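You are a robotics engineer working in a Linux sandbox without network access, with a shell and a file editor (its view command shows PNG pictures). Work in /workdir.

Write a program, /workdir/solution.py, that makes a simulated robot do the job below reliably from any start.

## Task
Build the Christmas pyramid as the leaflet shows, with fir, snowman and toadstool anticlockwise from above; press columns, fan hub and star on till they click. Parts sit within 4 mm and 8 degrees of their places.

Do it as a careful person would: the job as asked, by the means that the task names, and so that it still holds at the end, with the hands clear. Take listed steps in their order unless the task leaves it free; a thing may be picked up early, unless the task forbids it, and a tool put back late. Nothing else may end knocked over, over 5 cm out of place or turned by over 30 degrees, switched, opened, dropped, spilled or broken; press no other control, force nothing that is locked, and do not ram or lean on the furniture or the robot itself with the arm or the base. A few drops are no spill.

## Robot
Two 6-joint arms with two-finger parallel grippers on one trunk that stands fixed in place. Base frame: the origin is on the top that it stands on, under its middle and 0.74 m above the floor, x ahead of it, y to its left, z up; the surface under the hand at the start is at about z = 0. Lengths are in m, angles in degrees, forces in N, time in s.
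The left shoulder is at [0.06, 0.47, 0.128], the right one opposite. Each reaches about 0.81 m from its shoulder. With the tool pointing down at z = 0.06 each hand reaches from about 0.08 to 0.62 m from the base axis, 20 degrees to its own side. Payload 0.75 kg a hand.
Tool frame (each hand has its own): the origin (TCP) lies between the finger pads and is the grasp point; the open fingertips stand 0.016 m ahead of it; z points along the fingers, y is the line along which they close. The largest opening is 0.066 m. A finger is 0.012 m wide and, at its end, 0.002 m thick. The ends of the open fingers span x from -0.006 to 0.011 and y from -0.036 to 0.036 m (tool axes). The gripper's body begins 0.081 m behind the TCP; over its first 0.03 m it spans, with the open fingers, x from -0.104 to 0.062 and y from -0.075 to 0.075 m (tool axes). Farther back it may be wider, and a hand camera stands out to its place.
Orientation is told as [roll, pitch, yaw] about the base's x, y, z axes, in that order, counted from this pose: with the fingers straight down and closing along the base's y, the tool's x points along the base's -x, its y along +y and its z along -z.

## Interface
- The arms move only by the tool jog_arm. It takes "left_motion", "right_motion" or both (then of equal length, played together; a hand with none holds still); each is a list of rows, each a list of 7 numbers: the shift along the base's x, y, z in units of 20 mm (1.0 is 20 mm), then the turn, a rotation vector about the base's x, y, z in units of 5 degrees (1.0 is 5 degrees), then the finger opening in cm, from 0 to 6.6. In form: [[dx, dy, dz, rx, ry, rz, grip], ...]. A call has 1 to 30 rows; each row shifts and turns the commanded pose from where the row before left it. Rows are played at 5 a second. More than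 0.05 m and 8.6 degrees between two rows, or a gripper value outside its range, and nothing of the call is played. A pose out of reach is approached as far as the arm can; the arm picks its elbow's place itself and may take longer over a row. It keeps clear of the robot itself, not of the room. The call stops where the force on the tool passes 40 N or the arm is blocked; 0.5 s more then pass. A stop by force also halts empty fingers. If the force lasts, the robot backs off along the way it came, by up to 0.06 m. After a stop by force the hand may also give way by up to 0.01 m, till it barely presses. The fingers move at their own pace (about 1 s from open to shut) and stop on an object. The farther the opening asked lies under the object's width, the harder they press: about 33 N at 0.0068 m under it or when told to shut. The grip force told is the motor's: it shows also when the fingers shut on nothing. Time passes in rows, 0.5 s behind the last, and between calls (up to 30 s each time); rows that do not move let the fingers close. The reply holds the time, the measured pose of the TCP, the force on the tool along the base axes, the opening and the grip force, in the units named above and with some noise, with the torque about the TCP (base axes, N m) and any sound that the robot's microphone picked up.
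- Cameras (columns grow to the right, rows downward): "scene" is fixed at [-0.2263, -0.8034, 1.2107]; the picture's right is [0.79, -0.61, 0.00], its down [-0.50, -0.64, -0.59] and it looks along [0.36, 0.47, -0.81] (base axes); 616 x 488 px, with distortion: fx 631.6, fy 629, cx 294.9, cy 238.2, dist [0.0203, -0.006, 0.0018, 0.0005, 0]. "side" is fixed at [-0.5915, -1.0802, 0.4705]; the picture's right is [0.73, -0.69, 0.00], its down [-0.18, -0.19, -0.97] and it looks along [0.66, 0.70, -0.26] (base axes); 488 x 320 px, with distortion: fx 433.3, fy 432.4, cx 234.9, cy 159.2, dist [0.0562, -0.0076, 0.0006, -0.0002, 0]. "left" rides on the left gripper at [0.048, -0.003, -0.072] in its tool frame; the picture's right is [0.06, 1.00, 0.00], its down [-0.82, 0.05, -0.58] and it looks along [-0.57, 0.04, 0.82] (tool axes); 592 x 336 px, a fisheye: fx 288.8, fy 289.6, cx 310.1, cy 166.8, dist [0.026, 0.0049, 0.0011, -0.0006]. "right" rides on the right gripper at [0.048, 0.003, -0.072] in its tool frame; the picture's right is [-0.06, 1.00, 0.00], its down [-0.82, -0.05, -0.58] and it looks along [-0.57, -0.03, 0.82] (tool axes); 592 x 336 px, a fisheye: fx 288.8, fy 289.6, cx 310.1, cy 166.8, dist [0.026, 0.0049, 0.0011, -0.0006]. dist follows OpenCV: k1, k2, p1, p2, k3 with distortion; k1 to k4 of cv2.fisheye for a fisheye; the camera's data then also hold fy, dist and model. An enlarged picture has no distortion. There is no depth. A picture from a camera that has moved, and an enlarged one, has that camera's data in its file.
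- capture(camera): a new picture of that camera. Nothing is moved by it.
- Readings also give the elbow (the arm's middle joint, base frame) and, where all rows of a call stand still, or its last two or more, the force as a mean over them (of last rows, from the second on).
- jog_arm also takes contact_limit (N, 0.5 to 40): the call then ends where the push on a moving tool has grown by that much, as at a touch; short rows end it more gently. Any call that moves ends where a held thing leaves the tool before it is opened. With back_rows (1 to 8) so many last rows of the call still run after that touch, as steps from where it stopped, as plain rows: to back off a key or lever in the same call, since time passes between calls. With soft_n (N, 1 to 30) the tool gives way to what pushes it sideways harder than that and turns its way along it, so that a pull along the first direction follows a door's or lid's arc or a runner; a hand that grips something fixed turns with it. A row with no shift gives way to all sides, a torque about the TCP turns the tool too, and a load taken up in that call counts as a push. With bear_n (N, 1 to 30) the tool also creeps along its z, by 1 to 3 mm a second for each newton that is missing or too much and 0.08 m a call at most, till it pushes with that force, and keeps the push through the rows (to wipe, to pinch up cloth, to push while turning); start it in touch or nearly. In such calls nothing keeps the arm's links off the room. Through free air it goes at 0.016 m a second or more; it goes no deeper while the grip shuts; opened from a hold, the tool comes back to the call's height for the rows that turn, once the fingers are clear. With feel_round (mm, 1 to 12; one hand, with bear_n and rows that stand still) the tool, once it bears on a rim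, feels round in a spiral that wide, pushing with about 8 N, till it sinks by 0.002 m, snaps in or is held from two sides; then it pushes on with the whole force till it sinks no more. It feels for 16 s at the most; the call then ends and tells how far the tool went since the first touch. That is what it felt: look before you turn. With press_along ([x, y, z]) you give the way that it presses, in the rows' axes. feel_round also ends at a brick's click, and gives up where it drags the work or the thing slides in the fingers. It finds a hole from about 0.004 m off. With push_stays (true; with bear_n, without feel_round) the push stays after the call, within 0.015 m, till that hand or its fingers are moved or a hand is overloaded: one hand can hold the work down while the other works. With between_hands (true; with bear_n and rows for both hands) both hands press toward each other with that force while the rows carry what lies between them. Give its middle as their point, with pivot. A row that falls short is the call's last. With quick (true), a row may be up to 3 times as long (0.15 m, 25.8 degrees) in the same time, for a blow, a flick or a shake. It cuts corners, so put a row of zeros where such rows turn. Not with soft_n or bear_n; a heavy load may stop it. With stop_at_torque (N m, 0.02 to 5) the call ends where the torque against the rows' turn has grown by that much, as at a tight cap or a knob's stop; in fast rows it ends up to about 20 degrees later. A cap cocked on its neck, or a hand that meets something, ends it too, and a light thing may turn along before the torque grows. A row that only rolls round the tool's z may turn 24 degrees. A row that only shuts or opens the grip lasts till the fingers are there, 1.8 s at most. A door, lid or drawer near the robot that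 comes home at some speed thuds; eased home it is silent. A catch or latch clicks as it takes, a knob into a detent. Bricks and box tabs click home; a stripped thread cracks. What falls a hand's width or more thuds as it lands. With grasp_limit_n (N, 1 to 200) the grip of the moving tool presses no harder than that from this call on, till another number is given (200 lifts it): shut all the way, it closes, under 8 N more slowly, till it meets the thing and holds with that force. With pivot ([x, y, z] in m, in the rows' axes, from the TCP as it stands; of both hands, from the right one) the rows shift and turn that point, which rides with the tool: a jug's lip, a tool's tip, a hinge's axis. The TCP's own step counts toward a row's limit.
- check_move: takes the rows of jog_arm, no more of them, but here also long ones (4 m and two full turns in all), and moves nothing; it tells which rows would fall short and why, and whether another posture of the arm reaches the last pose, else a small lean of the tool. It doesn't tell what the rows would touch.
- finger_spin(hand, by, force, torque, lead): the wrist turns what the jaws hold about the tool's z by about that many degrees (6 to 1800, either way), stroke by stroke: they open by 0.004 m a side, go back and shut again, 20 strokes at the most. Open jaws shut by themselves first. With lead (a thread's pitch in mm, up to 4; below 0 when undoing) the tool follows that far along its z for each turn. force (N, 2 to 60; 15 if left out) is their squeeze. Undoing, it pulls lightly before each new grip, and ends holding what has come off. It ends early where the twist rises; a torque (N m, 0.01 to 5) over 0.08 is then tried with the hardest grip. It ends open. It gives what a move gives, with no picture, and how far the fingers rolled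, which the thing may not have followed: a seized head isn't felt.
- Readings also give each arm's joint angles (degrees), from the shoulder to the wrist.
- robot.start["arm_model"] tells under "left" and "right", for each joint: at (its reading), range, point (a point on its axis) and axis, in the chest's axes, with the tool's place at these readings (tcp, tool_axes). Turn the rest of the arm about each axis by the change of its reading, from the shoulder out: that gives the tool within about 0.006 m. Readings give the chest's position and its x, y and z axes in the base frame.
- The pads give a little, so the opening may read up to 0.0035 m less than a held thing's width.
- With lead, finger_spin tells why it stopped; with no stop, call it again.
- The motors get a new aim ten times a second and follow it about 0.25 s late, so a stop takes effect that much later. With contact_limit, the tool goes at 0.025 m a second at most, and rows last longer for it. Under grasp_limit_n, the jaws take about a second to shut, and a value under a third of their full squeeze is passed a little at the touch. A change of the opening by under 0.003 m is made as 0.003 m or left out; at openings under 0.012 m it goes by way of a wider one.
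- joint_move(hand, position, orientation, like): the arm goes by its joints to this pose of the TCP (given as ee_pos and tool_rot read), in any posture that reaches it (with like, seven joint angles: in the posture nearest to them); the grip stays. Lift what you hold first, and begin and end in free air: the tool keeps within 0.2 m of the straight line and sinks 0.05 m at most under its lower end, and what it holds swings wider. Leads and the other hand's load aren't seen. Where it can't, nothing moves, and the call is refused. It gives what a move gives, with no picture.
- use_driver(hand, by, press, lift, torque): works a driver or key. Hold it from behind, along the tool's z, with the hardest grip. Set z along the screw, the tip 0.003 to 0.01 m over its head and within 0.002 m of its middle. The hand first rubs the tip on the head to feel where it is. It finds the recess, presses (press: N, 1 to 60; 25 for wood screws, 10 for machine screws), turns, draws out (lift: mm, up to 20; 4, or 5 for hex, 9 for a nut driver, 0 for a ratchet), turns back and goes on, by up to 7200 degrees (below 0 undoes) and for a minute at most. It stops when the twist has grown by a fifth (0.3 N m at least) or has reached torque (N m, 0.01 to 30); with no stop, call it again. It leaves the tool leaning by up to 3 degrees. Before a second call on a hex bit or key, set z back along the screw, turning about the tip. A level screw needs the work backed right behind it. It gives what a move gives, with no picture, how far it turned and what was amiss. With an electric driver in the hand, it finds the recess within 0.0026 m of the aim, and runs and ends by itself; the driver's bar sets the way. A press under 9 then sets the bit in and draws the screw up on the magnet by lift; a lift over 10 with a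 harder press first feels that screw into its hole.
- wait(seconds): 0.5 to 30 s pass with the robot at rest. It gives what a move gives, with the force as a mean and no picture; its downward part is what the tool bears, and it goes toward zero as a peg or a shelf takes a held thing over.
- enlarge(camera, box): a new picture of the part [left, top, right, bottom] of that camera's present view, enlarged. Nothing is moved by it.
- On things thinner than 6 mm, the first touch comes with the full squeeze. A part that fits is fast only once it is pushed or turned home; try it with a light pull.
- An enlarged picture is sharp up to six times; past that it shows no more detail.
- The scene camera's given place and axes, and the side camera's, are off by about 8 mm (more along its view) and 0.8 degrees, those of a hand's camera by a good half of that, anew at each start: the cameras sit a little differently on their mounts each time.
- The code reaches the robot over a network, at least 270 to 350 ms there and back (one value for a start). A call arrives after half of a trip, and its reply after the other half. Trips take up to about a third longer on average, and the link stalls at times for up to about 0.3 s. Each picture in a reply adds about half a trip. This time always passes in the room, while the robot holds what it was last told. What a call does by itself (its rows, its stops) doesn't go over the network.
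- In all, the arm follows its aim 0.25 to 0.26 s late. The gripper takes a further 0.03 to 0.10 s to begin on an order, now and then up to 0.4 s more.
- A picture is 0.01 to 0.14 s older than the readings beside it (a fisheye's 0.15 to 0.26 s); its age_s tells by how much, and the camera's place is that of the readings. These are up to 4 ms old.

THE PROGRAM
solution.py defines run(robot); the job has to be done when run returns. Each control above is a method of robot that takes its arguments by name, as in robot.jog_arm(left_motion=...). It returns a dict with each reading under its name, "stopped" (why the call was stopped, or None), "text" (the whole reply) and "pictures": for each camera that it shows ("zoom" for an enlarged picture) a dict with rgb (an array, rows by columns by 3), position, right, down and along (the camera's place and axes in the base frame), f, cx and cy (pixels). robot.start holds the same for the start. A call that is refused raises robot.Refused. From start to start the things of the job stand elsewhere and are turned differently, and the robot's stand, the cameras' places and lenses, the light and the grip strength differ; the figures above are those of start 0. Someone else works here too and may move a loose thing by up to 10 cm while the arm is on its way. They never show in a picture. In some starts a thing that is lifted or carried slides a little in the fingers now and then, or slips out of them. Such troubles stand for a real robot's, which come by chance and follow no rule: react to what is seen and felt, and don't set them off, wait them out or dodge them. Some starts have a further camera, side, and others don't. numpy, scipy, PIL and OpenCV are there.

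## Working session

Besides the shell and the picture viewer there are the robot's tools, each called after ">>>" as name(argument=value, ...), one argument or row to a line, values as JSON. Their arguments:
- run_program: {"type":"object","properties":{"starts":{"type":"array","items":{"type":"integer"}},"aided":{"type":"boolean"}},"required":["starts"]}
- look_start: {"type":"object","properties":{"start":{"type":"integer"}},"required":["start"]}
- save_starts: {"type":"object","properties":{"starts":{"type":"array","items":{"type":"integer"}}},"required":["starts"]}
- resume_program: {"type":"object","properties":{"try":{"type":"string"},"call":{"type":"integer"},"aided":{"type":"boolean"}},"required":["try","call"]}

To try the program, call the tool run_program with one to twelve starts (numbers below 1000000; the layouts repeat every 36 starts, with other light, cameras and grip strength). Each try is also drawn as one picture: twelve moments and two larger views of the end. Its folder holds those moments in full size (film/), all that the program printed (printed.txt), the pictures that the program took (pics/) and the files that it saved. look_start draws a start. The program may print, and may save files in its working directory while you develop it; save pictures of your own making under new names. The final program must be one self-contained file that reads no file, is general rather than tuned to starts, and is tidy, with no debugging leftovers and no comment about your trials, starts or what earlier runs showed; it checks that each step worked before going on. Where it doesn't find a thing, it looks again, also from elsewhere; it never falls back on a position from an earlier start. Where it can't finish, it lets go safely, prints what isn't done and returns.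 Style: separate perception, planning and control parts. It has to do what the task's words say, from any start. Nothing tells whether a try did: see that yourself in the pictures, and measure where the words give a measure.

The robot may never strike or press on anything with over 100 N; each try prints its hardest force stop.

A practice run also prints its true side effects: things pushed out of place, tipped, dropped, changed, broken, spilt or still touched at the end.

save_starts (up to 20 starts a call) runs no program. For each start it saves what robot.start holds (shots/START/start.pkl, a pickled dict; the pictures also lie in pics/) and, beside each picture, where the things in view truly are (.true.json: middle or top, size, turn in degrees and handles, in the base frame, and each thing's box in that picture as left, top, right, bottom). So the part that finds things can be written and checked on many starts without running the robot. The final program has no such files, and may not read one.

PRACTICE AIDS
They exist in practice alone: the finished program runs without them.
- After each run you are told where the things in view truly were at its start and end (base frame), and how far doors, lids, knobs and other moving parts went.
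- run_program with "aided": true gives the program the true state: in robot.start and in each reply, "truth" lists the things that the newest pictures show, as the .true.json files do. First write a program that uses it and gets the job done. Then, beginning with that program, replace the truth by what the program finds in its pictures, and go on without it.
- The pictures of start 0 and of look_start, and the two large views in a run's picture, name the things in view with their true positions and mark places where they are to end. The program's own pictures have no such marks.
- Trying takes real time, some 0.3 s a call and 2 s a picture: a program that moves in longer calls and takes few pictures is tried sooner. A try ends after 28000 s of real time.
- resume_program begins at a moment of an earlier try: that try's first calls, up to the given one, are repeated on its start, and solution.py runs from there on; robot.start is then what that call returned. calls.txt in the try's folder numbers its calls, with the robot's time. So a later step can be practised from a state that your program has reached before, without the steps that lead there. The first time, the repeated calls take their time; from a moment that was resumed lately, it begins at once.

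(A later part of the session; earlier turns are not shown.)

```bash
cd /workdir; cat src/70_arm.py src/75_bench.py
```

```text
# ----------------------------------------------------------------------------
# Control: one arm
# ----------------------------------------------------------------------------

class Setback(Exception):
    """A step did not go as planned; the job takes stock and tries again."""


def tool_pose(position, angles):
    return frame(Rotation.from_euler("xyz", angles, degrees=True).as_matrix() @ TOOL_DOWN, position)


def tool_values(pose):
    """Position and angles of a pose, as finely as the robot keeps them."""
    angles = Rotation.from_matrix(pose[:3, :3] @ TOOL_DOWN).as_euler("xyz", degrees=True)
    return np.round(pose[:3, 3], 4).tolist(), np.round(angles, 1).tolist()


class Arm:
    """An arm with its camera, moved with allowance for its sag, its friction and its calibration."""

    def __init__(self, robot, side):
        self.robot, self.side, self.reply = robot, side, robot.start
        self.chain = Chain(robot.start["arm_model"][side], np.array(robot.start["chest position"]))
        self.lens = Lens(robot.start["pictures"][side])
        self.calibration = Calibration(self.chain, inverse(self.read_pose) @ told_pose(robot.start["pictures"][side]))
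        self.opening, self.load, self.clicked = WIDEST, None, False
        self.command, self.in_charge = self.read_pose, False
        self.tint = (0, 0, 0)
        self.shunned = []

    def reading(self, name):
        return self.reply[f"{self.side}_{name}"]

    @property
    def read_pose(self):
        return tool_pose(self.reading("ee_pos"), self.reading("tool_rot"))

    @property
    def joints(self):
        return self.chain.solve(self.read_pose) + self.calibration.offsets

    @property
    def tool(self):
        return self.chain.forward(self.joints)

    @property
    def gap(self):
        return self.reading("finger_gap")

    @property
    def hand(self):
        return Hand(max(self.gap, self.opening), self.load)

    def aim(self, joints, sense=0.0, push=0.0):
        """The pose to ask for so that the joints slide to these angles in this sense, or stay there."""
        sag, play = self.chain.give(joints, push)
        return self.chain.forward(joints - self.calibration.offsets - sag + sense * play)

    def call(self, control, **arguments):
        """Use one of the robot's controls, and note any click that is heard."""
        try:
            reply = getattr(self.robot, control)(**arguments)
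        except self.robot.Refused as refusal:
            raise Setback(f"{control} was refused: {refusal}") from refusal
        self.clicked |= any(sound in reply["text"] for sound in ("snap", "click"))
        return reply

    def take_over(self):
        """Give the robot a command that is known exactly, where the arm stands."""
        position, angles = tool_values(self.aim(self.joints))
        self.reply = self.call("joint_move", hand=self.side, position=position, orientation=angles,
                               like=self.reading("joint angles"))
        self.command, self.in_charge = tool_pose(position, angles), True

    def play(self, aims):
        """Send these poses as rows; a call that is cut short is a setback."""
        rows, ends, last = [], [], self.command
        for aim in aims:
            start, twist = last, twist_between(last, aim)
            parts = 1 + int(max(norm(twist[:3]) / 0.049, norm(twist[3:]) / DEG / 8.3))
            for part in range(1, parts + 1):
                ends.append(tool_pose(*tool_values(nudged(start, twist * part / parts))))
                step, last = twist_between(last, ends[-1]), ends[-1]
                rows.append(np.r_[step[:3] / 0.02, step[3:] / DEG / 5, self.opening * 100].tolist())
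        for first in range(0, len(rows), 30):
            self.reply = self.call("jog_arm", **{self.side + "_motion": rows[first:first + 30]})
            self.command = ends[first:first + 30][-1]
            if self.reply["stopped"] or "out of reach" in self.reply["text"]:
                self.command, self.in_charge = self.read_pose, False
                raise Setback(f"the {self.side} arm was stopped: {self.reply['stopped'] or 'out of reach'}")

    def aims_along(self, waypoints, pace, space=None):
        """Aims that lead the joints through the waypoints at a pace (m a row), slower where it is tight."""
        path = [waypoints[0]]
        for start, end in zip(waypoints, waypoints[1:]):
            path += list(np.linspace(start, end, 2 + int(2 * travel(start, end)))[1:])
        tools = [self.chain.forward(joints) for joints in path]
        twists = np.array([twist_between(a, b) for a, b in zip(tools, tools[1:])])
        lengths = np.maximum(np.linalg.norm(twists[:, :3], axis=1), 0.3 * np.linalg.norm(twists[:, 3:], axis=1))
        hand = self.hand
        room = np.array([space.clearance(hand, joints) if space else 1.0 for joints in path])
        paces = np.minimum(pace, 0.006 + 0.8 * np.maximum(np.minimum(room[1:], room[:-1]), 0))
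        marks = np.r_[0, np.cumsum(lengths / paces + 1e-9)]
        speeds = np.ones(int(marks[-1]) + 3)
        speeds[[0, 1, -2, -1]] = 0.35, 0.75, 0.6, 0.2
        times = np.r_[0, np.cumsum(speeds)] / speeds.sum() * marks[-1]
        path = np.stack([np.interp(times, marks, column) for column in np.transpose(path)], 1)
        senses = np.clip(np.diff(path, axis=0) / np.diff(times)[:, None] / (3 * pace * DEG), -1, 1)
        return [self.aim(joints, sense) for joints, sense in zip(path, np.vstack([senses[:1], senses]))], path[-1]

    def follow(self, waypoints, pace, space=None):
        """Go through the waypoints and come to rest with the joints unstrained."""
        aims, end = self.aims_along(waypoints, pace, space)
        self.play(aims + [aims[-1], self.aim(end)])

    def move(self, space, goal):
        """Go to a posture by a way that keeps clear; False if there is none."""
        way = space.route(self.hand, self.joints, goal)
        if way is not None:
            self.follow(way, 0.034 if self.load else 0.044, space)
        return way is not None

    def set_fingers(self, opening):
        self.opening = opening
        self.play([self.command])

    def glide(self, goal, pace):
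        """Take the tool straight to a pose."""
        way = self.chain.line(self.tool, goal)
        if np.isnan(way).any():
            raise Setback(f"the {self.side} arm is too short")
        self.follow(way, pace)

    def land(self, way, point, tolerance, tries, pace):
        """Run along a way till a point of the tool ends close enough to its aim; returns the miss."""
        bias, goal = np.zeros(6), self.chain.forward(way[-1])
        for attempt in range(tries):
            back, _ = self.aims_along([self.joints, way[0] - bias], 2 * pace)
            aims, end = self.aims_along(way - bias, pace)
            self.play(back + aims + [aims[-1], self.aim(end)])
            miss = apply(self.tool, point) - apply(goal, point)
            trace(f"land {miss * 1e3} j{(self.joints - way[-1]) / DEG}", 2)  # dev
            if norm(miss / tolerance) < 1 + 0.15 * attempt:
                break
            bias += (self.joints - way[-1]) / (1.2 + 0.6 * attempt)
        return miss

    def bear(self, push):
        """Press straight down with about this force (N) for a moment, then ease off."""
        joints = self.joints
        sense = np.clip((self.chain.solve(raised(self.tool, -MM)) - joints) / (0.05 * DEG), -1, 1)
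        self.play([self.aim(joints, sense, push * share) for share in (0.3, 0.6, 0.85, 1, 1)])

    def ease(self):
        self.play([self.aim(self.joints)])

    def shoot(self, point, size=1.0):
        """An enlarged picture of what lies within this size round a point."""
        local = apply(inverse(self.tool @ self.calibration.mount), point)
        half = np.clip(size / 2 / norm(local) * self.lens.focal[0], 40, self.lens.size[1] / 2 - 1)
        middle = np.clip(self.lens.project(local)[0], half, self.lens.size - half)
        box = [int(edge) for edge in (*(middle - half), *(middle + half))]
        picture = self.call("enlarge", camera=self.side, box=box)["pictures"]["zoom"]
        view = View(picture, np.eye(4), self.tint)
        view.side, view.gap = self.side, self.gap
        view.read_joints = self.chain.solve(told_pose(picture) @ inverse(self.calibration.told_mount))
        return self.locate(view)

    def locate(self, view):
        """Give one of this arm's views the pose that the present calibration implies."""
        view.pose = self.calibration.camera(view.read_joints)
        view.tool = view.pose @ inverse(self.calibration.mount)
        view.riders = finger_bodies(view.tool, view.gap)
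        return view


# ----------------------------------------------------------------------------
# Control: both arms at the table, and looking with them
# ----------------------------------------------------------------------------

UNSURVEYED_FLOOR, DOUBTFUL_FLOOR = 0.28, 0.125
SURVEY_SLANT = 27 * DEG


class Bench:
    """The two arms, of which one works at a time, and what is known to stand on the table."""

    def __init__(self, robot):
        self.arms = [Arm(robot, side) for side in ("left", "right")]
        self.stand = stand_balls([arm.chain for arm in self.arms])
        self.things, self.floor, self.working = [], UNSURVEYED_FLOOR, None

    @property
    def base(self):
        return self.things[0]

    @property
    def rotor(self):
        return next((part for part in self.base.fitted if part.kind is TURNTABLE), None)

    def loose(self, kind):
        return [thing for thing in self.things if thing.kind is kind and thing not in self.base.family]

    def other(self, arm):
        return self.arms[arm is self.arms[0]]

    def parked(self, arm):
        return arm.chain.solve(frame(rot(EY * -10 * DEG) @ TOOL_DOWN, arm.chain.shoulder + [0.25, 0, 0.18]))

    def space(self, arm, without=(), focus=()):
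        other = self.other(arm)
        fixed = np.vstack([self.stand, arm_balls(other.chain, other.joints if arm is self.working or not self.working
                                                 else self.parked(other))])
        return Space(arm, [thing for thing in self.things if thing not in without], fixed, self.floor, focus)

    def park(self, arm):
        if not arm.move(self.space(arm), self.parked(arm)):
            raise Setback(f"the {arm.side} arm finds no way back")

    def take_turn(self, arm):
        """Get the other arm out of this one's way."""
        if self.working not in (arm, None):
            self.park(self.working)
        self.working = arm

    def view(self, arm, target, size, distances, dislike, raised=12 * DEG, subject=None):
        """Take a picture of the target from the least disliked place that is free and shows it."""
        self.take_turn(arm)
        space, hand, mount = self.space(arm), arm.hand if arm.load else Hand(WIDEST), arm.calibration.mount
        postures, sights = viewpoints(arm.chain, mount, target, distances, raised)
        points = apply(subject.pose, subject.kind.coarse[::5]) if subject else target[None]
        costs = travel(arm.joints, postures) + dislike(postures, sights)
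        choices = []
        for index in np.argsort(costs):
            if len(choices) >= 12 and costs[index] > min(choices)[0] or len(choices) >= 60:
                break
            if space.clearance(hand, postures[index]) > 0.022:
                eye = (arm.chain.forward(postures[index]) @ mount)[:3, 3]
                choices.append((costs[index] + 60 * (1 - share_in_sight(space, eye, points, [subject])), index))
        for _, index in sorted(choices)[:6]:
            if arm.move(space, postures[index]):
                if not arm.load and arm.opening < WIDEST:
                    arm.set_fingers(WIDEST)
                view = arm.shoot(target, size)
                view.riders += [(arm.load.kind.meshes, view.tool @ arm.load.pose)] if arm.load else []
                return view
        return None

    def look_at(self, thing, earlier=()):
        """A slanting picture of a thing, from another side than the earlier ones."""
        def dislike(_, sights):
            cost = 50 * np.abs(np.arccos(-unit(sights)[:, 2]) - 48 * DEG)
            for view in earlier:
                cost += 80 * np.maximum(unit(sights) @ unit(thing.middle - view.eye) - 0.6, 0)
            return cost

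        for arm in (self.working, self.other(self.working)):
            view = self.view(arm, thing.middle, 0.26, (0.2, 0.24, 0.29), dislike, subject=thing)
            if view is not None:
                return view
        raise Setback(f"there is no view of the {thing.kind.name}")

    def correct(self, holder, pose):
        """Shift the pyramid, and turn it or its rotor, so that one of its members comes to this pose."""
        turning = self.base if holder is self.base else self.rotor
        turning.move_to(turning.pose @ upright((0, 0, 0), heading(inverse(holder.pose) @ pose)))
        self.base.move_to(shifted(self.base.pose, (pose - holder.pose)[:3, 3]))

    def confirm(self, holder, view, *bodies):
        """Correct the pyramid's pose by a picture, most finely at one holder; False if it is not there."""
        def scenery(left_out):
            others = [thing for thing in self.things if thing not in left_out]
            return bodies_near(others, BASE, self.base.pose) + list(bodies)

        base = self.base
        self.correct(base, shifted(base.pose, -EZ * base.pose[2, 3]))
        if holder is not base:
            self.correct(holder, spin_to_match(view, holder, scenery(holder.family)))
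        fit = fit_body([view], base.assembly, base.pose, spread(3 * MM, 0.05, 1, 0.7 * MM), scenery(base.family), 6 * MM)
        trace(f"whole q{fit.quality:.2f} n{fit.count} {fit.count and twist_between(base.pose, fit.pose) / TW}", 1)  # dev
        if fit.quality < 0.38:
            trace("whole failed", 0, view, BASE, base.pose)  # dev
            return fit.count < 40
        self.correct(base, fit.pose)
        prior = spread(1 * MM, 0.05, 1 if holder is base else 3, 0.5 * MM)
        fit = fit_body([view], holder.kind.meshes, holder.pose, prior, scenery([holder]))
        trace(f"confirm {holder.kind.name} q{fit.quality:.2f} n{fit.count} {fit.count and twist_between(holder.pose, fit.pose) / TW}", 1, view, holder.kind, fit.pose if fit.count else holder.pose)  # dev
        if fit.quality > 0.4 and fit.count > 30:
            self.correct(holder, fit.pose)
        return True

    def survey(self, arm, slant):
        """Wide pictures from above of this arm's half of the table."""
        def dislike(_, sights):
            return 60 * np.abs(np.arccos(-unit(sights)[:, 2]) - slant) + 80 * np.linalg.norm(sights, axis=1)

        side = np.sign(arm.chain.shoulder[1])
        spots = [(0.2, 0.5), (0.5, 0.48), (0.5, 0.26), (0.42, 0.05), (0.14, 0.08), (0.14, 0.3), (0.32, 0.3)]
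        views = [self.view(arm, np.array([x, side * y, 0]), 1.0, (0.39, 0.43, 0.48), dislike, 10 * DEG) for x, y in spots]
        return [view for view in views if view]

    def survey_anew(self, slant):
        """Survey the whole table from well above it, and find the base again."""
        self.floor = DOUBTFUL_FLOOR
        views = [view for arm in (self.working, self.other(self.working)) for view in self.survey(arm, slant)]
        keepviews(views)  # dev
        base = self.base
        fit = settle(views, BASE, base.pose, base.family[1:])
        found = [] if fit.quality > 0.65 else find(views, BASE, self.things[1:2], within=on_bench)
        best = max(found + [fit], key=lambda each: each.quality)
        trace(f"base anew q{fit.quality:.2f} {best.quality:.2f} {best.quality and twist_between(base.pose, best.pose) / TW}", 0)  # dev
        if best.quality > 0.4:
            turn = wrap(heading(best.pose) - heading(base.pose), 120 * DEG)
            base.move_to(upright(best.pose[:3, 3], heading(base.pose) + turn))
        return views

    def list_loose(self, views, known=()):
        """Find all that is not fitted, held or known otherwise; True if nothing of the kit is missing."""
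        def missing():
            there = self.things + [arm.load for arm in self.arms if arm.load]
            return {kind: count - sum(thing.kind is kind for thing in there) for kind, count in KIT.items()}

        former = [thing for thing in self.things[2:] if thing not in self.base.family + list(known)]
        self.things = self.things[:2] + self.base.family[1:] + list(known)
        self.things += find_loose(views, missing(), self.things, former)
        self.floor = 0.0
        trace(f"stock {[(t.kind.name, round(float(t.quality), 2)) for t in self.things[2:] if t not in self.base.family]} missing {[k.name for k, n in missing().items() if n > 0]}", 0)  # dev
        return max(missing().values()) <= 0

    def calibrate(self, arm, count, distances):
        """Look at the base from telling postures, and correct the arm by what they show."""
        calibration = arm.calibration

        def dullness(postures, sights):
            gains = np.array([calibration.gain(joints - calibration.offsets) for joints in postures])
            return 14 * (gains.max() - gains) + 200 * np.maximum(0.62 + unit(sights)[:, 2], 0)

        misses = np.full(1, np.inf)
        for _ in range(count + 4):
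            if len(calibration.sightings) >= count and misses.max() < 4:
                return
            guess = calibration.target
            view = self.view(arm, guess[:3, 3] + EZ * 0.02, 0.25 + 0.1 / (1 + len(calibration.sightings)), distances,
                             dullness, 10 * DEG)
            if view is None:
                break
            doubt = np.sqrt(np.trace(calibration.doubt(view.read_joints)[:3, :3]))
            start, _ = slide_to_match(view, BASE.meshes, guess, min(0.06, 4 * MM + 3 * doubt))
            fit = fit_body([view], BASE.meshes, start, spread(0.03, 8), reach=min(12 * MM, 3 * MM + doubt))
            fit = fit_body([view], BASE.meshes, fit.pose, spread(0.03, 8)) if fit.count else fit
            if fit.quality > 0.5:
                misses = calibration.add(view.read_joints, view.pose, fit)
        if len(calibration.sightings) < count or misses.max() > 8:
            raise Setback(f"the {arm.side} arm could not be calibrated")

    def get_ready(self):
        """Survey the table, calibrate both arms on the base, and return the survey's views."""
        self.things, self.floor = [], UNSURVEYED_FLOOR
        for arm in self.arms:
            arm.calibration = Calibration(arm.chain, arm.calibration.told_mount)
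            arm.take_over()
            self.park(arm)
        views = []
        for arm in self.arms:
            own = self.survey(arm, SURVEY_SLANT)
            arm.tint = table_tint([view.rgb for view in own])
            for view in own:
                view.tint = arm.tint
            views += own
        bases = [base for view in views for base in find([view], BASE, [], within=on_bench, prior=spread(0.03, 5, 20))]
        if not bases:
            raise Setback("the base was not found")
        base = max(bases, key=lambda base: base.quality + sum(
            other.quality for other in bases if abs(wrap(heading(other.pose) - heading(base.pose), 120 * DEG)) < 12 * DEG))
        for arm in self.arms[::-1]:
            arm.calibration.restart(base.pose)
            self.calibrate(arm, 3, (0.36, 0.42))
        self.align(views)
        self.things, self.floor = [find_leaflet(views)], 0.15
        for arm in self.arms:
            self.calibrate(arm, 8, (0.24, 0.28, 0.32))
        self.align(views)
        self.things, self.floor = [Thing(BASE, self.arms[1].calibration.target), find_leaflet(views)], 0.0
        keepviews(views)  # dev
        return views

    def align(self, views):
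        reconcile(*(arm.calibration for arm in self.arms))
        for view in views:
            self.arms[view.side == "right"].locate(view)
```

```bash
cd /workdir; cat src/60_grips.py src/50_chain.py
```

```text
# ----------------------------------------------------------------------------
# Planning: how to hold a part, and by which way to bring it to its place
# ----------------------------------------------------------------------------

PAD_X, TIP_Z = 3.8 * MM, 16.3 * MM
EYE_IN_TOOL = np.array([0.048, 0, -0.072])
STANDOFF = 0.06


class Grip:
    """The tool's pose in a part's frame, with the openings before, in and after the hold."""

    def __init__(self, point, closing, along, width, bite, cost, rough):
        axes = np.c_[np.cross(closing, along), closing, along]
        self.pad = np.array([PAD_X, 0, TIP_Z - bite])
        self.pose = frame(axes, point - axes @ self.pad)
        self.slant = angle_between(apply(self.pose, EYE_IN_TOOL) - point, EZ)
        self.point, self.width, self.rough = point, width, rough
        self.cost = cost + 2 * np.exp(-(self.slant / (24 * DEG)) ** 2)
        self.wide = min(WIDEST, width + (8 if rough else 11) * MM)
        self.hand = Hand(self.wide)

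    def suits(self, kind):
        """Whether the hand, shut on the part, touches it with the pads alone, and its foot can be made out."""
        points = apply(inverse(self.pose), kind.fine)
        pads = points[:, 2] > -12 * MM
        distances = Hand(self.width).distances(points)
        near_miss = min(Hand(self.width + 4 * MM).distances(points + np.array([x, 0, -1.5]) * MM).min() for x in (-1.5, 1.5))
        return (distances[pads].min() > -0.4 * MM and distances[~pads].min(initial=1) > 0.5 * MM
                and (self.rough or near_miss > 0) and (kind is not TOADSTOOL or self.slant > 25 * DEG))


def pinches(point, width, bite, cost=0.0, closings=(EY,), down=-EZ, rough=False):
    """Grips on one spot (mm) at all tilts; the fingertips reach past that spot by the bite.

    A rough grip is good for moving a part on the table, but not for fitting it."""
    return [Grip(np.array(point) * MM, closing, rot(closing * tilt) @ down, width * MM, bite * MM,
                 cost + 0.8 * tilt ** 2, rough)
            for closing in closings for tilt in np.arange(-90, 91, 10) * DEG if not rough or abs(tilt) < 45 * DEG]


def rough_pinches(kind, point, roll, cost, axis=EX, across=EY):
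    """Grips across a part that lies on the table, rolled about its long axis, as wide as the part is there."""
    closing, rest = rot(axis * roll * DEG) @ across, kind.rests[0]
    near = kind.fine / MM - point
    width = 2 * (near[np.abs(near @ axis) < 8] @ closing).max()
    lean = abs(rest[2, :3] @ closing)
    bite = min(6.0, (apply(rest, np.array(point) * MM)[2] / MM - 2 - (width / 2 + 6) * lean) / np.sqrt(1 - lean ** 2))
    down = unit(closing * (rest[2, :3] @ closing) - rest[2, :3])
    return pinches(point, width, bite, cost, (closing, -closing), down, rough=True)


GRIPS = {kind: [grip for grip in grips if grip.suits(kind)] for kind, grips in {
    TURNTABLE: pinches((0, 0, 80), 12.9, 9) + pinches((0, 0, 58), 12.9, 9, 0.3),
    FIR: pinches((0, 0, 26.8), 21.8, 8),
    SNOWMAN: pinches((0, 0, 48.5), 13.8, 3.5) + pinches((0, 0, 40), 21.7, 9, 0.5),
    TOADSTOOL: pinches((0, 0, 26.6), 28, 8),
    COLUMN: pinches((0, 0, 98), 19.8, 9) + pinches((0, 0, 47.6), 18.1, 9, 1.0),
    TAPER: pinches((0, 0, 48), 13.7, 9) + pinches((0, 0, 36), 13.7, 6, 0.5),
    YOKE: pinches((26, 0, 7.5), 13.2, 3.5, 0, (EY, -EY)) + pinches((42, 0, 7.5), 13.2, 3.5, 0.5, (EY, -EY)),
    HUB: pinches((0, 0, 12), 57.3, 7) + pinches((0, 0, 15), 57.3, 5, 1.0),
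    VANE: pinches((10, 0, 8.5), 9.8, 4) + pinches((15, 0, 7), 9.8, 5, 0.3)
    + pinches((10, 0, 8.5), 9.8, 4, 1.0, (-EY,)) + pinches((15, 0, 7), 9.8, 5, 1.3, (-EY,))
    + rough_pinches(VANE, (42, 0, 6), 33, 1.5) + rough_pinches(VANE, (58, 0, 6), 35, 2.5)
    + rough_pinches(VANE, (15, 0, 6), 40, 3.0) + rough_pinches(VANE, (15, 0, 6), 18, 2.0)
    + pinches((13.25, -2.5, 9.5), 36.5, 1.5, 3.0, (EX, -EX), rot(EX * 30 * DEG) @ -EZ, rough=True),
    STAR: pinches((0, 0, 8.5), 17.9, 4, 0, (EX,)) + pinches((0, 0, 21.5), 22.2, -0.7, 0.5, (EX,))
    + pinches((0, 0, 33.7), 10, 9, 1.0)
    + [grip for roll, cost in ((-31, 5), (-23, 3), (9, 3), (17, 5))
       for grip in rough_pinches(STAR, (0, 0, 7), roll, cost, EZ, EX)],
}.items()}


def backed(tool, distance=STANDOFF):
    """Tool poses drawn back along their own axis."""
    return tool @ frame(None, EZ * -distance)


def raised(tool, height):
    return frame(None, EZ * height) @ tool


def strain(chain, joints):
    """How ill postures suit fine work; infinite where they cannot be taken."""
    stretch = np.maximum(62 * DEG - joints[..., 2], 0) / (12 * DEG)
    straight = np.maximum(30 * DEG - joints[..., 4], 0) / (12 * DEG)
    twist = joints[..., 3] / (70 * DEG)
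    return np.where(chain.leeway(joints) > 6 * DEG, stretch ** 2 + straight ** 2 + twist ** 2, np.inf)


class Holds:
    """All ways for one arm to hold a part at some poses; their room is checked only on demand."""

    def __init__(self, arm, kind, poses, spaces, rise):
        self.arm, self.kind, self.poses, self.spaces, self.rise, chain = arm, kind, poses, spaces, rise, arm.chain
        spins = turns_about_z(np.arange(0, 360 / kind.folds, 15) * DEG if kind in (TURNTABLE, HUB) else [0])
        self.grips = GRIPS[kind] * len(spins)
        in_part = np.array([spin @ grip.pose for spin in spins for grip in GRIPS[kind]])
        self.tools = np.array(poses)[:, None, None] @ turns_about_z(kind.turns) @ in_part[:, None]
        self.costs = strain(chain, chain.solve(self.tools)) + np.array([[grip.cost] for grip in self.grips]) / 2
        for other in (backed(self.tools), raised(self.tools, rise)):
            self.costs += 0.2 * strain(chain, chain.solve(other))
        for tool in arm.shunned:
            apart = (self.tools - tool)[..., :3, :] / [0.6, 0.6, 0.6, 0.04]
            self.costs += 5 * np.exp(-np.sum(apart ** 2, (-2, -1)))
        if not kind.folds:
            self.costs += (self.tools[..., 2, 1] / 0.2) ** 2
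        for number, grip in enumerate(self.grips):
            hand, tools = grip.hand, self.tools[:, number]
            heights = tools[..., 2, :3] @ hand.corners.T + tools[..., 2, 3:] - np.repeat(hand.slack, 8)
            self.costs[:, number][heights.min(-1) < 1.2 * MM] = np.inf
        self.checked = np.zeros(self.costs.shape, bool)

    def bar_rough(self):
        self.costs[:, [grip.rough for grip in self.grips]] = np.inf
        return self

    @property
    def least(self):
        return self.costs.min(2)

    def tool(self, pose, grip):
        return self.tools[pose, grip, self.costs[pose, grip].argmin()]

    def settled(self, pose, grip):
        """Check the room for the cheapest turn of this hold; True if that was known already."""
        index = pose, grip, self.costs[pose, grip].argmin()
        if self.checked[index]:
            return True
        self.checked[index] = True
        tool, hand, room = self.tools[index], self.grips[grip].hand, np.inf
        for other, extra in ((tool, 0), (backed(tool), 4 * MM), (raised(tool, self.rise), 0),
                             (backed(tool, STANDOFF / 2), 0), (raised(tool, self.rise / 2), 0)):
            room = min(room, self.spaces[pose].clearance(hand, self.arm.chain.solve(other)) - extra)
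            if room < 1 * MM:
                break
        self.costs[index] += np.inf if room < 1 * MM else (max(7 * MM - room, 0) / (4 * MM)) ** 2 + self.hidden(pose, tool)
        return False

    def hidden(self, pose, tool):
        """A cost for whatever stands between the hand's camera and the lifted part."""
        points = apply(raised(self.poses[pose], self.rise), self.kind.coarse[::len(self.kind.coarse) // 25 + 1])
        return 14 * (1 - share_in_sight(self.spaces[pose], apply(raised(tool, self.rise), EYE_IN_TOOL), points))


Leg = namedtuple("Leg", "arm grip pick place goal cost")


def first_leg(*layers):
    """The first leg of the cheapest way from a start, by way of any stops, to one of the ends; or None.

    Each layer lists both arms' holds at its poses. A leg keeps its arm and its grip."""
    for _ in range(5000):
        tables = [np.array([holds.least for holds in layer]) for layer in layers]
        onward = [np.zeros(tables[-1].shape[1])]
        for here, there in zip(tables[-2::-1], tables[::-1]):
            onward.insert(0, (here + (there + onward[0][:, None]).min(1, keepdims=True)).min((0, 2)))
        if np.isinf(onward[0][0]):
            break
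        way, pose = [], 0
        for number in range(len(layers) - 1):
            costs = tables[number][:, pose, None] + tables[number + 1] + onward[number + 1][:, None]
            side, goal, grip = np.unravel_index(costs.argmin(), costs.shape)
            way += [(layers[number][side], pose, grip), (layers[number + 1][side], goal, grip)]
            pose = goal
        if all(holds.settled(pose, grip) for holds, pose, grip in [way[0]] + way[:0:-1]):
            (start, _, grip), (end, goal, _) = way[:2]
            return Leg(start.arm, start.grips[grip], start.tool(0, grip), end.tool(goal, grip), goal, onward[0][0])
    return None


def leg_down(stops, grip):
    """The cheapest way to put down a part that is held with this grip, or None."""
    stops.costs[:, [other is not grip for other in stops.grips]] = np.inf
    for _ in range(4000):
        goal, number = np.unravel_index(stops.least.argmin(), stops.least.shape)
        if np.isinf(stops.least[goal, number]):
            break
        if stops.settled(goal, number):
            return Leg(stops.arm, grip, None, stops.tool(goal, number), goal, stops.least[goal, number])
    return None


def stopping_poses(part, things, stand):
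    """Poses on free spots of the table where a part can be put down and taken anew."""
    kind = part.kind
    taken = np.vstack([stand[:, :3]] + [apply(thing.pose, thing.kind.coarse) for thing in things if thing is not part])
    spots = np.mgrid[0.14:0.5:0.02, -0.44:0.45:0.02, 0:1].reshape(3, -1).T
    rests = {VANE: VANE.rests[:1], STAR: [STAR.rests[0], np.eye(4)]}.get(kind, [np.eye(4)])
    breadth = np.hypot(*(apply(rests[0], kind.verts) - apply(rests[0], kind.middle))[:, :2].T).max()
    room = np.minimum(cdist(spots[:, :2], taken[:, :2]).min(1) - breadth, 0.07)
    chosen = []
    for wanted in (part.middle, (0.3, 0.25, 0), (0.3, -0.25, 0), (0.22, 0.1, 0), (0.22, -0.1, 0), (0.4, 0.1, 0)):
        best = np.argmax(4 * room - np.linalg.norm(spots - wanted, axis=1))
        if room[best] > 0.015 and best not in chosen:
            chosen.append(best)
    yaws = np.arange(0, 360, 20) * DEG if kind in (VANE, STAR) else np.arange(0, 120, 20) * DEG if kind.folds else [0.0]
    return [upright(spots[index], yaw) @ shifted(rest, -apply(rest, kind.middle) * [1, 1, 0])
            for index in chosen for rest in rests for yaw in yaws]

# ----------------------------------------------------------------------------
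# Planning: the arm's joints
# ----------------------------------------------------------------------------

def about(axis, angles):
    """Rotation matrices about the y (1) or z (2) axis."""
    angles = np.asarray(angles, float)
    i, j = ((2, 0), (0, 1))[axis - 1]
    turn = np.zeros(angles.shape + (3, 3))
    turn[..., axis, axis] = 1
    turn[..., i, i] = turn[..., j, j] = np.cos(angles)
    turn[..., j, i] = np.sin(angles)
    turn[..., i, j] = -np.sin(angles)
    return turn


class Chain:
    """Waist, shoulder, elbow and a spherical wrist, measured from the robot's arm model."""

    AXES = (2, 1, 1, 2, 1, 2)
    SOFTNESS = np.array([3.0, 1.72, 1.58, 5.6, 5.6, 5.6]) * DEG
    HAND_WEIGHT = 10.0
    WIDEST_SWING = 74 * DEG
    PLAY = np.array([0.27, 0.09, 0.13, 0.18, 0.18, 0.18]) * DEG

    def __init__(self, model, chest):
        used = [i for i, axis in enumerate(model["axis"]) if norm(axis) > 0.5]
        points = np.array(model["point"])[used] + chest
        sense = np.array([1.0 if axis == 1 else np.sign(model["axis"][0][2]) for axis in self.AXES])
        self.limits = np.sort(np.array(model["range"])[used] * DEG * sense[:, None], 1)
        self.shoulder = points[1]
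        waist, lift = np.array(model["at"])[used][:2] * DEG * sense[:2]
        self.upper = (points[2] - points[1]) @ about(2, waist) @ about(1, lift) * [1, 0, 1]
        self.fore = norm(points[4] - points[2])
        self.hand = norm(np.array(model["tcp"]) + chest - points[4])

    def links(self, joints):
        """Axes of the joints, the points that they pass through, and the pose of the tool."""
        turn, turns = np.eye(3), []
        for axis, angle in zip(self.AXES, joints):
            turn = turn @ about(axis, angle)
            turns.append(turn)
        elbow = self.shoulder + turns[1] @ self.upper
        wrist = elbow + turns[2][:, 2] * self.fore
        axes = np.array([each[:, axis] for each, axis in zip(turns, self.AXES)])
        points = np.array([self.shoulder, self.shoulder, elbow, wrist, wrist, wrist])
        return axes, points, frame(turn, wrist + turn[:, 2] * self.hand)

    def forward(self, joints):
        return self.links(joints)[2]

    def jacobian(self, joints):
        axes, points, tool = self.links(joints)
        return np.c_[np.cross(axes, tool[:3, 3] - points), axes].T

    def solve(self, pose):
        """Joint angles for tool poses, elbow up; NaN where the arm is too short."""
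        reach = pose[..., :3, 3] - self.hand * pose[..., :3, 2] - self.shoulder
        waist = np.arctan2(reach[..., 1], reach[..., 0])
        length, upper = np.linalg.norm(reach, axis=-1), norm(self.upper)
        slant = np.arctan2(np.hypot(reach[..., 0], reach[..., 1]), reach[..., 2])
        crook = np.arctan2(self.upper[0], self.upper[2])
        with np.errstate(invalid="ignore"):
            lift = slant - crook - np.arccos((upper ** 2 + length ** 2 - self.fore ** 2) / (2 * upper * length))
            bend = crook + np.arccos((length ** 2 - upper ** 2 - self.fore ** 2) / (2 * upper * self.fore))
        rest = np.swapaxes(about(2, waist) @ about(1, lift + bend), -1, -2) @ pose[..., :3, :3]
        return np.stack([waist, lift, bend, np.arctan2(rest[..., 1, 2], rest[..., 0, 2]),
                         np.arccos(np.clip(rest[..., 2, 2], -1, 1)),
                         np.arctan2(rest[..., 2, 1], -rest[..., 2, 0])], -1)

    def leeway(self, joints):
        """Least distance of any joint from its stop or from a singular posture (radians)."""
        low, high = self.limits.T.copy()
        low[2], low[4] = 16 * DEG, 10 * DEG
        low[3], high[3] = -130 * DEG, 130 * DEG
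        waist = 6 * (self.WIDEST_SWING - np.abs(joints[..., 0]))
        return np.nan_to_num(np.minimum(np.minimum(joints - low, high - joints).min(-1), waist), nan=-1.0)

    def line(self, start, end):
        """Postures that take the tool straight from one pose to another."""
        twist = twist_between(start, end)
        shares = np.linspace(0, 1, 2 + int(norm(twist[:3]) / 0.015))
        return self.solve(np.array([nudged(start, twist * share) for share in shares]))

    def give(self, joints, push=0.0):
        """How far each joint yields to the arm's weight and to a downward push (N), and to friction."""
        axes, points, tool = self.links(joints)

        def moment(weight_at):
            arm = weight_at - points
            return axes[:, 1] * arm[:, 0] - axes[:, 0] * arm[:, 1]

        load = moment(apply(tool, EZ * -0.138)) - push / self.HAND_WEIGHT * moment(apply(tool, EZ * 0.009))
        load[1:2] += 0.56 * moment(points[2])[1:2]
        load[1:3] += 0.23 * moment(points[3])[1:3]
        sag = load * self.SOFTNESS
        return sag, self.PLAY + 0.49 * np.abs(sag)
```

```bash
cd /workdir; cat src/45_detect.py src/55_space.py
```

```text
# ----------------------------------------------------------------------------
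# Perception: finding things
# ----------------------------------------------------------------------------

GOOD_FIT = 0.5


def bodies_near(things, kind, pose):
    """The bodies that could hide a thing at this pose, or be seen behind it."""
    middle = apply(pose, kind.middle)
    return [thing.body for thing in things if norm(thing.middle - middle) < thing.kind.radius + kind.radius + 0.12]


def best_views(views, kind, pose, count):
    """The views that show most of a thing at this pose."""
    points = apply(pose, kind.coarse[::max(1, len(kind.coarse) // 30)])
    worth = []
    for view in views:
        pixels = view.project(points)
        shown = view.lens.shows(pixels) & (view.cast(pixels, view.riders)[3] < 0)
        worth.append(shown.mean() ** 2 * view.scale(points.mean(0)))
    return [views[i] for i in np.argsort(worth)[::-1][:count] if worth[i] > 0.1 * max(worth)]


def lowest(kind, pose):
    return apply(pose, kind.verts)[:, 2].min()


def grounded(kind, pose):
    """The pose set onto the table, unless it is clearly above it."""
    height = lowest(kind, pose)
    return shifted(pose, -EZ * height) if height < 3 * MM else pose


def settle(views, kind, guess, things, prior=None, reach=None):
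    """Fit a thing to the views that show it best; unless told otherwise, it lies level."""
    prior = spread(0.02, 0.3, 20, 0.15 * MM) if prior is None else prior
    return fit_body(best_views(views, kind, guess, 3), kind.meshes, guess, prior, bodies_near(things, kind, guess),
                    reach or max(6 * MM, 0.1 * kind.radius), most=260)


def patches(view, kind, things, most=8):
    """Pixels in the middle of patches of a kind's paint that no known thing accounts for."""
    size = kind.radius * view.scale(view.on_level(view.lens.size / 2, 0)[0]) / 2
    open_ = 1 - cv2.dilate(view.covered(thing.body for thing in things), np.ones((9, 9), np.uint8))
    table = view.likeness(TABLE)
    paint = (np.maximum(view.likeness(kind.paint) - 0.6 * table - 0.3, 0) * open_)[::2, ::2]
    weight = cv2.GaussianBlur(paint, (0, 0), max(1.0, 0.45 * size)) * cv2.blur(table[::2, ::2], (int(4 * size) + 3,) * 2)
    peaks = np.argwhere((weight == cv2.dilate(weight, np.ones((int(size) | 1,) * 2, np.uint8))) & (weight > 0.006))
    return sorted(((weight[y, x], (2.0 * x, 2.0 * y)) for y, x in peaks), reverse=True)[:most]


def poses_at(view, pixel, kind, rests, things):
    """The poses, out of these rests at all turns, that suit a patch best."""
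    matches = []
    for rest in rests:
        middle = apply(rest, kind.middle)
        place = view.on_level(pixel, middle[2])[0] * [1, 1, 0]
        folds = kind.folds if abs(rest[2, 2]) > 0.99 else 1
        for yaw in np.arange(0, 360 / folds, 15) * DEG if folds else [0.0]:
            pose = upright(place, yaw) @ shifted(rest, -middle * [1, 1, 0])
            matches.append(slide_to_match(view, kind.meshes, pose, 0.7 * kind.radius,
                                          bodies_near(things, kind, pose), level=True))
    return [pose for pose, score in sorted(matches, key=lambda match: -match[1])[:2] if score > 0.2]


def find(views, kind, things, count=1, rests=None, within=None, prior=None):
    """Up to so many more things of a kind in these views, the best fit first."""
    rests = kind.rests[:1] if rests is None else rests
    seeds = [(weight, view, pixel) for view in views for weight, pixel in patches(view, kind, things)]
    found, tried = [], []
    for _, view, pixel in sorted(seeds, key=lambda seed: -seed[0]):
        place = view.on_level(pixel, apply(rests[0], kind.middle)[2])[0]
        sure = [thing for thing in found if thing.quality > 0.72]
        if len(sure) >= count or len(tried) >= 6 + 3 * count:
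            break
        if (within and not within(place) or sum(norm(place - other) < kind.radius for other in tried) >= 2
                or any(norm(place - thing.middle) < 0.7 * kind.radius for thing in sure)):
            continue
        tried.append(place)
        for guess in poses_at(view, pixel, kind, rests, things + sure):
            fit = settle(views, kind, guess, things + sure, prior)
            if fit.quality > GOOD_FIT and kind is not BASE and lowest(kind, fit.pose) < -2 * MM:
                fit = settle(views, kind, grounded(kind, fit.pose), things + sure, spread(0.02, 4, 20, 0.2 * MM), 9 * MM)
            if fit.quality > GOOD_FIT:
                found = distinct(found + [Thing(kind, fit.pose, fit.quality)])
            if fit.quality > 0.72:
                break
    return found[:count]


def overlap(thing, other):
    apart = cdist(apply(thing.pose, thing.kind.coarse), apply(other.pose, other.kind.coarse))
    return np.mean(apart.min(1) < 7 * MM) > 0.3


def distinct(things):
    """Of things that take up the same room, the one that fits best."""
    kept = []
    for thing in sorted(things, key=lambda thing: -thing.quality):
        if not any(overlap(thing, other) for other in kept):
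            kept.append(thing)
    return kept


def find_in_holder(views, kind, holder, things):
    """The things of a kind that stand in their places on a rack or tray."""
    found = []
    for slot in SLOTS[kind]:
        guess = holder.pose @ slot
        fit = settle(views, kind, guess, things, spread(2 * MM, 1.5, 5, 0.3 * MM), 3 * MM)
        if fit.quality > GOOD_FIT:
            found.append(Thing(kind, fit.pose, fit.quality))
    return distinct(found)


def spin_to_match(view, thing, scenery):
    """The pose of a thing that turns freely, by the marks off its axis and the parts fitted to it."""
    meshes = thing.assembly
    marks = [mesh for mesh in meshes if norm(mesh.centre[:2]) > 8 * MM]
    scenery = scenery + [([mesh for mesh in meshes if mesh not in marks], thing.pose)]

    def score(pose):
        outline = Outline(view, marks, pose, scenery, most=100)
        count = outline.plain.sum()
        return outline.best_shift(max(3.0, 2 * MM * view.scale(thing.middle)))[1] * count / (count + 8) if count else 0.0

    def refine(pose):
        return fit_body([view], marks, pose, spread(1.5 * MM, 0.05, 4, 0.7 * MM), scenery, 4 * MM, most=200)

    best = refine(thing.pose)
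    if best.quality < 0.65:
        half = 180 / thing.kind.folds
        poses = sorted(thing.pose @ turns_about_z(np.arange(-half, half, 6) * DEG), key=score)[-2:]
        trace(f"spin {thing.kind.name} q{best.quality:.2f} n{best.count} -> {[(round(heading(inverse(thing.pose) @ p) / DEG), round(refine(p).quality, 2)) for p in poses]}", 1)  # dev
        rival = max((refine(pose) for pose in poses), key=lambda fit: fit.quality * (fit.count > 30))
        best = rival if rival.quality * (rival.count > 30) > max(best.quality + 0.12, 0.45) else best
    return best.pose if best.quality > 0.4 else thing.pose


def on_bench(point):
    return 0.02 < point[0] < 0.7 and abs(point[1]) < 0.6


def find_loose(views, wanted, things, former=()):
    """The holders and as many loose parts as wanted: where they were, in usual poses, or else in any."""
    found = []

    def add(kind, more):
        new = [thing for thing in more if not any(overlap(thing, other) for other in things + found if other.kind is kind)]
        found.extend(new[:max(0, wanted[kind] - sum(thing.kind is kind for thing in found))])

    def lacking():
        counts = ((kind, count - sum(thing.kind is kind for thing in found)) for kind, count in wanted.items())
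        return ((kind, count) for kind, count in counts if count > 0)

    for thing in former:
        prior = spread(3 * MM, 0.3 if thing.pose[2, 2] > 0.999 else 3, 3, 0.15 * MM)
        others = things + [other for other in former if other is not thing]
        fit = settle(views, thing.kind, grounded(thing.kind, thing.pose), others, prior)
        if fit.quality > max(GOOD_FIT, 0.75 * thing.quality):
            add(thing.kind, [Thing(thing.kind, fit.pose, fit.quality)])
    for kind, count in lacking():
        for holder in [thing for thing in found if thing.kind is HOLDERS.get(kind)]:
            add(kind, find_in_holder(views, kind, holder, things + found))
        count -= sum(thing.kind is kind for thing in found)
        add(kind, find(views, kind, things + found, count, within=on_bench) if count else [])
    for kind, count in lacking():
        add(kind, find(views, kind, things + found, count, kind.rests[:5], on_bench, spread(0.02, 15, 20, 8 * MM)))
    return [Thing(thing.kind, grounded(thing.kind, thing.pose), thing.quality) for thing in found]


def find_leaflet(views):
    """The leaflet, by the long straight front that it makes on the table."""
    cell = 5 * MM
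    grid = np.mgrid[0.2:0.8:cell, -0.6:0.6:cell, 0:1].reshape(3, -1).T
    votes, looks = np.zeros(len(grid)), np.zeros(len(grid))
    for view in views:
        pixels = view.project(grid)
        shown = np.flatnonzero(view.lens.shows(pixels))
        x, y = pixels[shown].astype(int).T
        free = 1 - view.covered([])[y, x]
        votes[shown] += free * (2 * view.likeness(TABLE)[y, x] - 1)
        looks[shown] += free
    plan = (votes / np.maximum(looks, 1)).reshape(120, -1)

    def mean_of(x0, x1, y0, y1):
        means = cv2.blur(plan, (y1 - y0, x1 - x0), borderType=cv2.BORDER_CONSTANT)
        return np.roll(means, (-(x0 + x1) // 2, -(y0 + y1) // 2), (0, 1))

    parts = np.array([mean_of(-4, 0, -42, 42), -mean_of(0, 14, -42, 42), mean_of(-1, 5, 43, 49), mean_of(-1, 5, -49, -43),
                      -mean_of(0, 6, 36, 42), -mean_of(0, 6, -42, -36)])
    score = parts.sum(0) + 2 * parts.min(0)
    guess = upright(grid[score.argmax()])
    fit = fit_body(best_views(views, LEAFLET, guess, 4), LEAFLET.meshes, guess, spread(0.01, 0.1, 2, 0.2 * MM), reach=0.01)
    return Thing(LEAFLET, fit.pose if fit.count else guess, fit.quality)


# ----------------------------------------------------------------------------
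# Planning: keeping clear
# ----------------------------------------------------------------------------

def balls(points, radius):
    points = np.reshape(points, (-1, 3))
    return np.c_[points, np.broadcast_to(radius, len(points))]


def beads(start, end, radius):
    """A rod as a string of balls."""
    return balls(np.linspace(start, end, 2 + int(norm(np.subtract(end, start)) / radius * 1.5)), radius)


def stand_balls(chains):
    """The robot's mast and the feet of its arms."""
    parts = [beads((0, 0, 0.03), (0, 0, 0.1), 0.047), beads((0, 0, 0.1), (-0.2, 0, 0.53), 0.042),
             balls([polar(0.035, k * 45 * DEG, 0.02) for k in range(8)], 0.022)]
    for chain in chains:
        foot = chain.shoulder * [1, 1, 0]
        parts += [balls([foot + polar(0.1, k * 7.5 * DEG) for k in range(48)], 0.012),
                  balls([foot + polar(0.05, k * 20 * DEG, z) for k in range(18) for z in (0.03, 0.058)], 0.022),
                  balls(chain.shoulder - EZ * 0.012, 0.07)]
    return np.vstack(parts)


def arm_balls(chain, joints):
    """A whole arm as an obstacle for the other."""
    _, points, tool = chain.links(joints)
    return np.vstack([beads(points[1], points[2], 0.045), beads(points[2], points[3], 0.04),
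                      beads(points[3], tool[:3, 3], 0.045),
                      beads(*apply(tool, [(0, -0.06, -0.08), (0, 0.06, -0.08)]), 0.03),
                      beads(*apply(tool, [(-0.085, 0, -0.115), (0.045, 0, -0.09)]), 0.04)])


def planes_of(corners):
    """Outward planes of a six-sided piece given by two rings of four corners."""
    a, b, c = corners[[[0, 4, 0, 1, 2, 3], [1, 5, 1, 2, 3, 0], [2, 6, 5, 6, 7, 4]],]
    normals = unit(np.cross(b - a, c - a))
    normals *= np.sign(np.sum(normals * (a - corners.mean(0)), 1))[:, None]
    return np.c_[normals, -np.sum(normals * a, 1)]


class Hand:
    """The gripper at one opening, and the box round what it holds, in the tool's frame."""

    def __init__(self, gap, load=None):
        pieces = [(piece + EY * gap / 2) * [1, side, 1] for piece in FINGER for side in (1, -1)] + PALM
        slack = [0, 0, 2, 2, 3, 3] + [4] * len(PALM)
        if load is not None:
            pieces, slack = pieces + [apply(load.pose, load.kind.box)], slack + [0]
        self.corners = np.vstack(pieces)
        self.slack = np.array(slack, np.float32) * MM
        self.planes = np.stack([planes_of(piece) for piece in pieces], 1).reshape(-1, 4).astype(np.float32)

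    def distances(self, points):
        heights = self.planes[:, :3] @ points.T.astype(np.float32) + self.planes[:, 3:]
        return (heights.reshape(6, len(self.slack), -1).max(0) - self.slack[:, None]).min(0)


class Space:
    """What one arm has to keep clear of: balls on the skin of things, and a floor."""

    HORIZON = 0.05
    WAYS_OUT = unit([EZ] + [polar(1, k * 45 * DEG, rise) for k in range(8) for rise in (0.2, 1.2)])

    def __init__(self, arm, things, fixed, floor=0.0, focus=()):
        self.arm, self.chain, self.floor, self.things = arm, arm.chain, floor, list(things)
        parts = [fixed]
        for thing in things:
            coarse = apply(thing.pose, thing.kind.coarse)
            if any(norm(point - thing.middle) < thing.kind.radius + 0.06 for point in focus):
                fine = apply(thing.pose, thing.kind.fine)
                parts.append(balls(fine[cdist(fine, focus).min(1) < 0.06], 0.0))
                coarse = coarse[cdist(coarse, focus).min(1) > 0.055]
            parts.append(balls(coarse, 2 * MM))
        self.balls = np.vstack(parts).astype(np.float32)
        self.low, self.high = self.balls[:, :3] - self.balls[:, 3:], self.balls[:, :3] + self.balls[:, 3:]
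        self.tall = self.balls[self.high[:, 2] > 0.13]

    def clearance(self, hand, joints):
        """Least distance of hand and forearm from anything."""
        _, points, tool = self.chain.links(joints)
        corners = apply(tool, hand.corners)
        low, high = corners.min(0), corners.max(0)
        near = np.all((self.high > low - self.HORIZON) & (self.low < high + self.HORIZON), 1)
        near = np.vstack([self.balls[near], beads(points[1], points[2], 0.07)])
        to_hand = hand.distances((near[:, :3] - tool[:3, 3]) @ tool[:3, :3]) - near[:, 3]
        forearm = beads(points[2], points[3], 0.04)
        to_arm = cdist(forearm[:, :3], self.tall[:, :3]).min(0) - self.tall[:, 3] - 0.04
        to_floor = (corners[:, 2].reshape(-1, 8).min(1) - hand.slack).min() - self.floor
        to_foot = self.to_foot(self.arm.aim(joints)) if self.to_foot(tool) < 2 * self.HORIZON else np.inf
        return float(min(self.HORIZON, to_floor, to_hand.min(), to_arm.min(), to_foot))

    def to_foot(self, command):
        """How far a commanded pose is from the zone round the arm's foot that the robot keeps its fingers out of."""
        fingers = apply(command, [(0, 0.03, -0.017), (0, -0.03, -0.017)])
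        return np.linalg.norm(fingers - self.chain.shoulder + EZ * 0.093, axis=1).min() - 0.139

    def sweep(self, hand, start, end):
        """How far the fastest corner of the hand travels."""
        track = [apply(self.chain.forward(joints), hand.corners) for joints in np.linspace(start, end, 5)]
        return np.linalg.norm(np.diff(track, axis=0), axis=2).max(1).sum()

    def passable(self, hand, start, end, margin):
        """Whether a straight way keeps the margin, which may shrink toward an end that is tighter."""
        length = self.sweep(hand, start, end) + 1e-6
        first, last = (self.clearance(hand, joints) - 1.5 * MM for joints in (start, end))
        gone = 0.0
        while gone < length:
            need = min(margin, min(first, 0.7 * first) + 0.12 * gone, min(last, 0.7 * last) + 0.12 * (length - gone))
            spare = self.clearance(hand, start + (end - start) * gone / length) - need
            if spare < 0:
                return False
            gone += spare + max(0.5 * need, 3 * MM)
        return True

    def escape(self, hand, joints, margin):
        """Postures that lead step by step from a tight place into the open."""
        way = [joints]
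        for _ in range(6):
            room = self.clearance(hand, way[-1])
            if room > 1.2 * margin:
                break
            tool = self.chain.forward(way[-1])
            steps = self.chain.solve(np.array([shifted(tool, 0.022 * direction) for direction in self.WAYS_OUT]))
            gains = [(self.clearance(hand, step) + 4 * MM * direction[2], number)
                     for number, (step, direction) in enumerate(zip(steps, self.WAYS_OUT)) if self.chain.leeway(step) > 0]
            free = (steps[number] for _, number in sorted(gains, reverse=True) if all(
                self.clearance(hand, between) > min(room, 6 * MM) - 1.5 * MM
                for between in np.linspace(way[-1], steps[number], 5)[1:]))
            step = next(free, None)
            if step is None:
                break
            way.append(step)
        return way

    def exits(self, hand, joints, margin):
        """Postures in the open that can be reached straight from this one."""
        tool = self.chain.forward(joints)
        shifts = [up * EZ - back * tool[:3, 2] for up, back in ((0.05, 0), (0.03, 0.05), (0.11, 0), (0.08, 0.1))]
        others = [self.chain.solve(shifted(tool, shift)) for shift in shifts]
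        others += [joints - np.eye(6)[1] * lift * DEG for lift in (12, 26)]
        return [joints] + [other for other in others if self.chain.leeway(other) > 0
                           and self.clearance(hand, other) > margin and self.passable(hand, joints, other, margin)]

    def open_route(self, hand, start, goal, margin):
        if self.passable(hand, start, goal, margin):
            return [start, goal]
        ways, entries = [], self.exits(hand, goal, margin)
        for out in self.exits(hand, start, margin):
            for back in entries:
                ways.append([start, out, back, goal])
                for share in (0.15, 0.5, 0.85):
                    for lift in (-12, -30):
                        over = out + (back - out) * share
                        over[1:3] = np.array([lift, 70 - lift]) * DEG
                        ways.append([start, out, over, back, goal])
        ways.sort(key=lambda way: sum(travel(a, b) for a, b in zip(way, way[1:])))
        for way in ways[1:120]:
            if (all(self.clearance(hand, over) > margin for over in way[2:-2])
                    and all(self.passable(hand, a, b, margin) for a, b in zip(way[1:-2], way[2:-1]))):
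                return way
        return None

    def route(self, hand, start, goal):
        """Waypoints from start to goal in the joints, or None."""
        for margin in (0.022, 0.013, 0.007):
            if self.passable(hand, start, goal, margin):
                return [start, goal]
            out, back = self.escape(hand, start, margin), self.escape(hand, goal, margin)
            way = self.open_route(hand, out[-1], back[-1], margin)
            if way is not None:
                return out[:-1] + way + back[-2::-1]
        return None


def travel(start, end):
    """A measure of how long a move between postures takes, in rows."""
    return np.linalg.norm((end - start) / (np.array([4.5, 4.5, 6, 8, 8, 8]) * DEG), axis=-1)


# ----------------------------------------------------------------------------
# Planning: where to look from
# ----------------------------------------------------------------------------

LOOK_TURNS = np.array([rot(polar(lean * DEG, bearing * DEG)) @ rot(EZ * roll * DEG) @ TOOL_DOWN
                       for lean in (0, 14, 28, 42, 56) for bearing in range(0, 360, 30 if lean else 360)
                       for roll in range(0, 360, 30)])


def viewpoints(chain, mount, target, distances, raised):
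    """Postures that put the target that far above the middle of the picture, with their lines of sight."""
    sights = LOOK_TURNS @ mount[:3, :3] @ [0, -np.sin(raised), np.cos(raised)]
    poses = np.tile(np.eye(4), (len(distances), len(sights), 1, 1))
    poses[..., :3, :3] = LOOK_TURNS
    poses[..., :3, 3] = target - np.multiply.outer(distances, sights) - LOOK_TURNS @ mount[:3, 3]
    joints = chain.solve(poses)
    good = (chain.leeway(joints) > 8 * DEG) & (joints[..., 2] > 35 * DEG)
    return joints[good], np.multiply.outer(distances, sights)[good]


def share_in_sight(space, eye, points, ignore=()):
    """The share of these points that no other thing hides from the eye."""
    rays, ranges = unit(points - eye), np.linalg.norm(points - eye, axis=1)
    clear = np.ones(len(points), bool)
    for thing in space.things:
        towards = thing.middle - eye
        if thing not in ignore and np.any(towards @ towards - (rays @ towards) ** 2 < thing.kind.radius ** 2):
            for mesh in thing.kind.meshes:
                hit, distance, _ = mesh.cast(apply(inverse(thing.pose), eye), rays @ thing.pose[:3, :3])
                clear[hit[distance < ranges[hit] - 2 * MM]] = False
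    return clear.mean()
```

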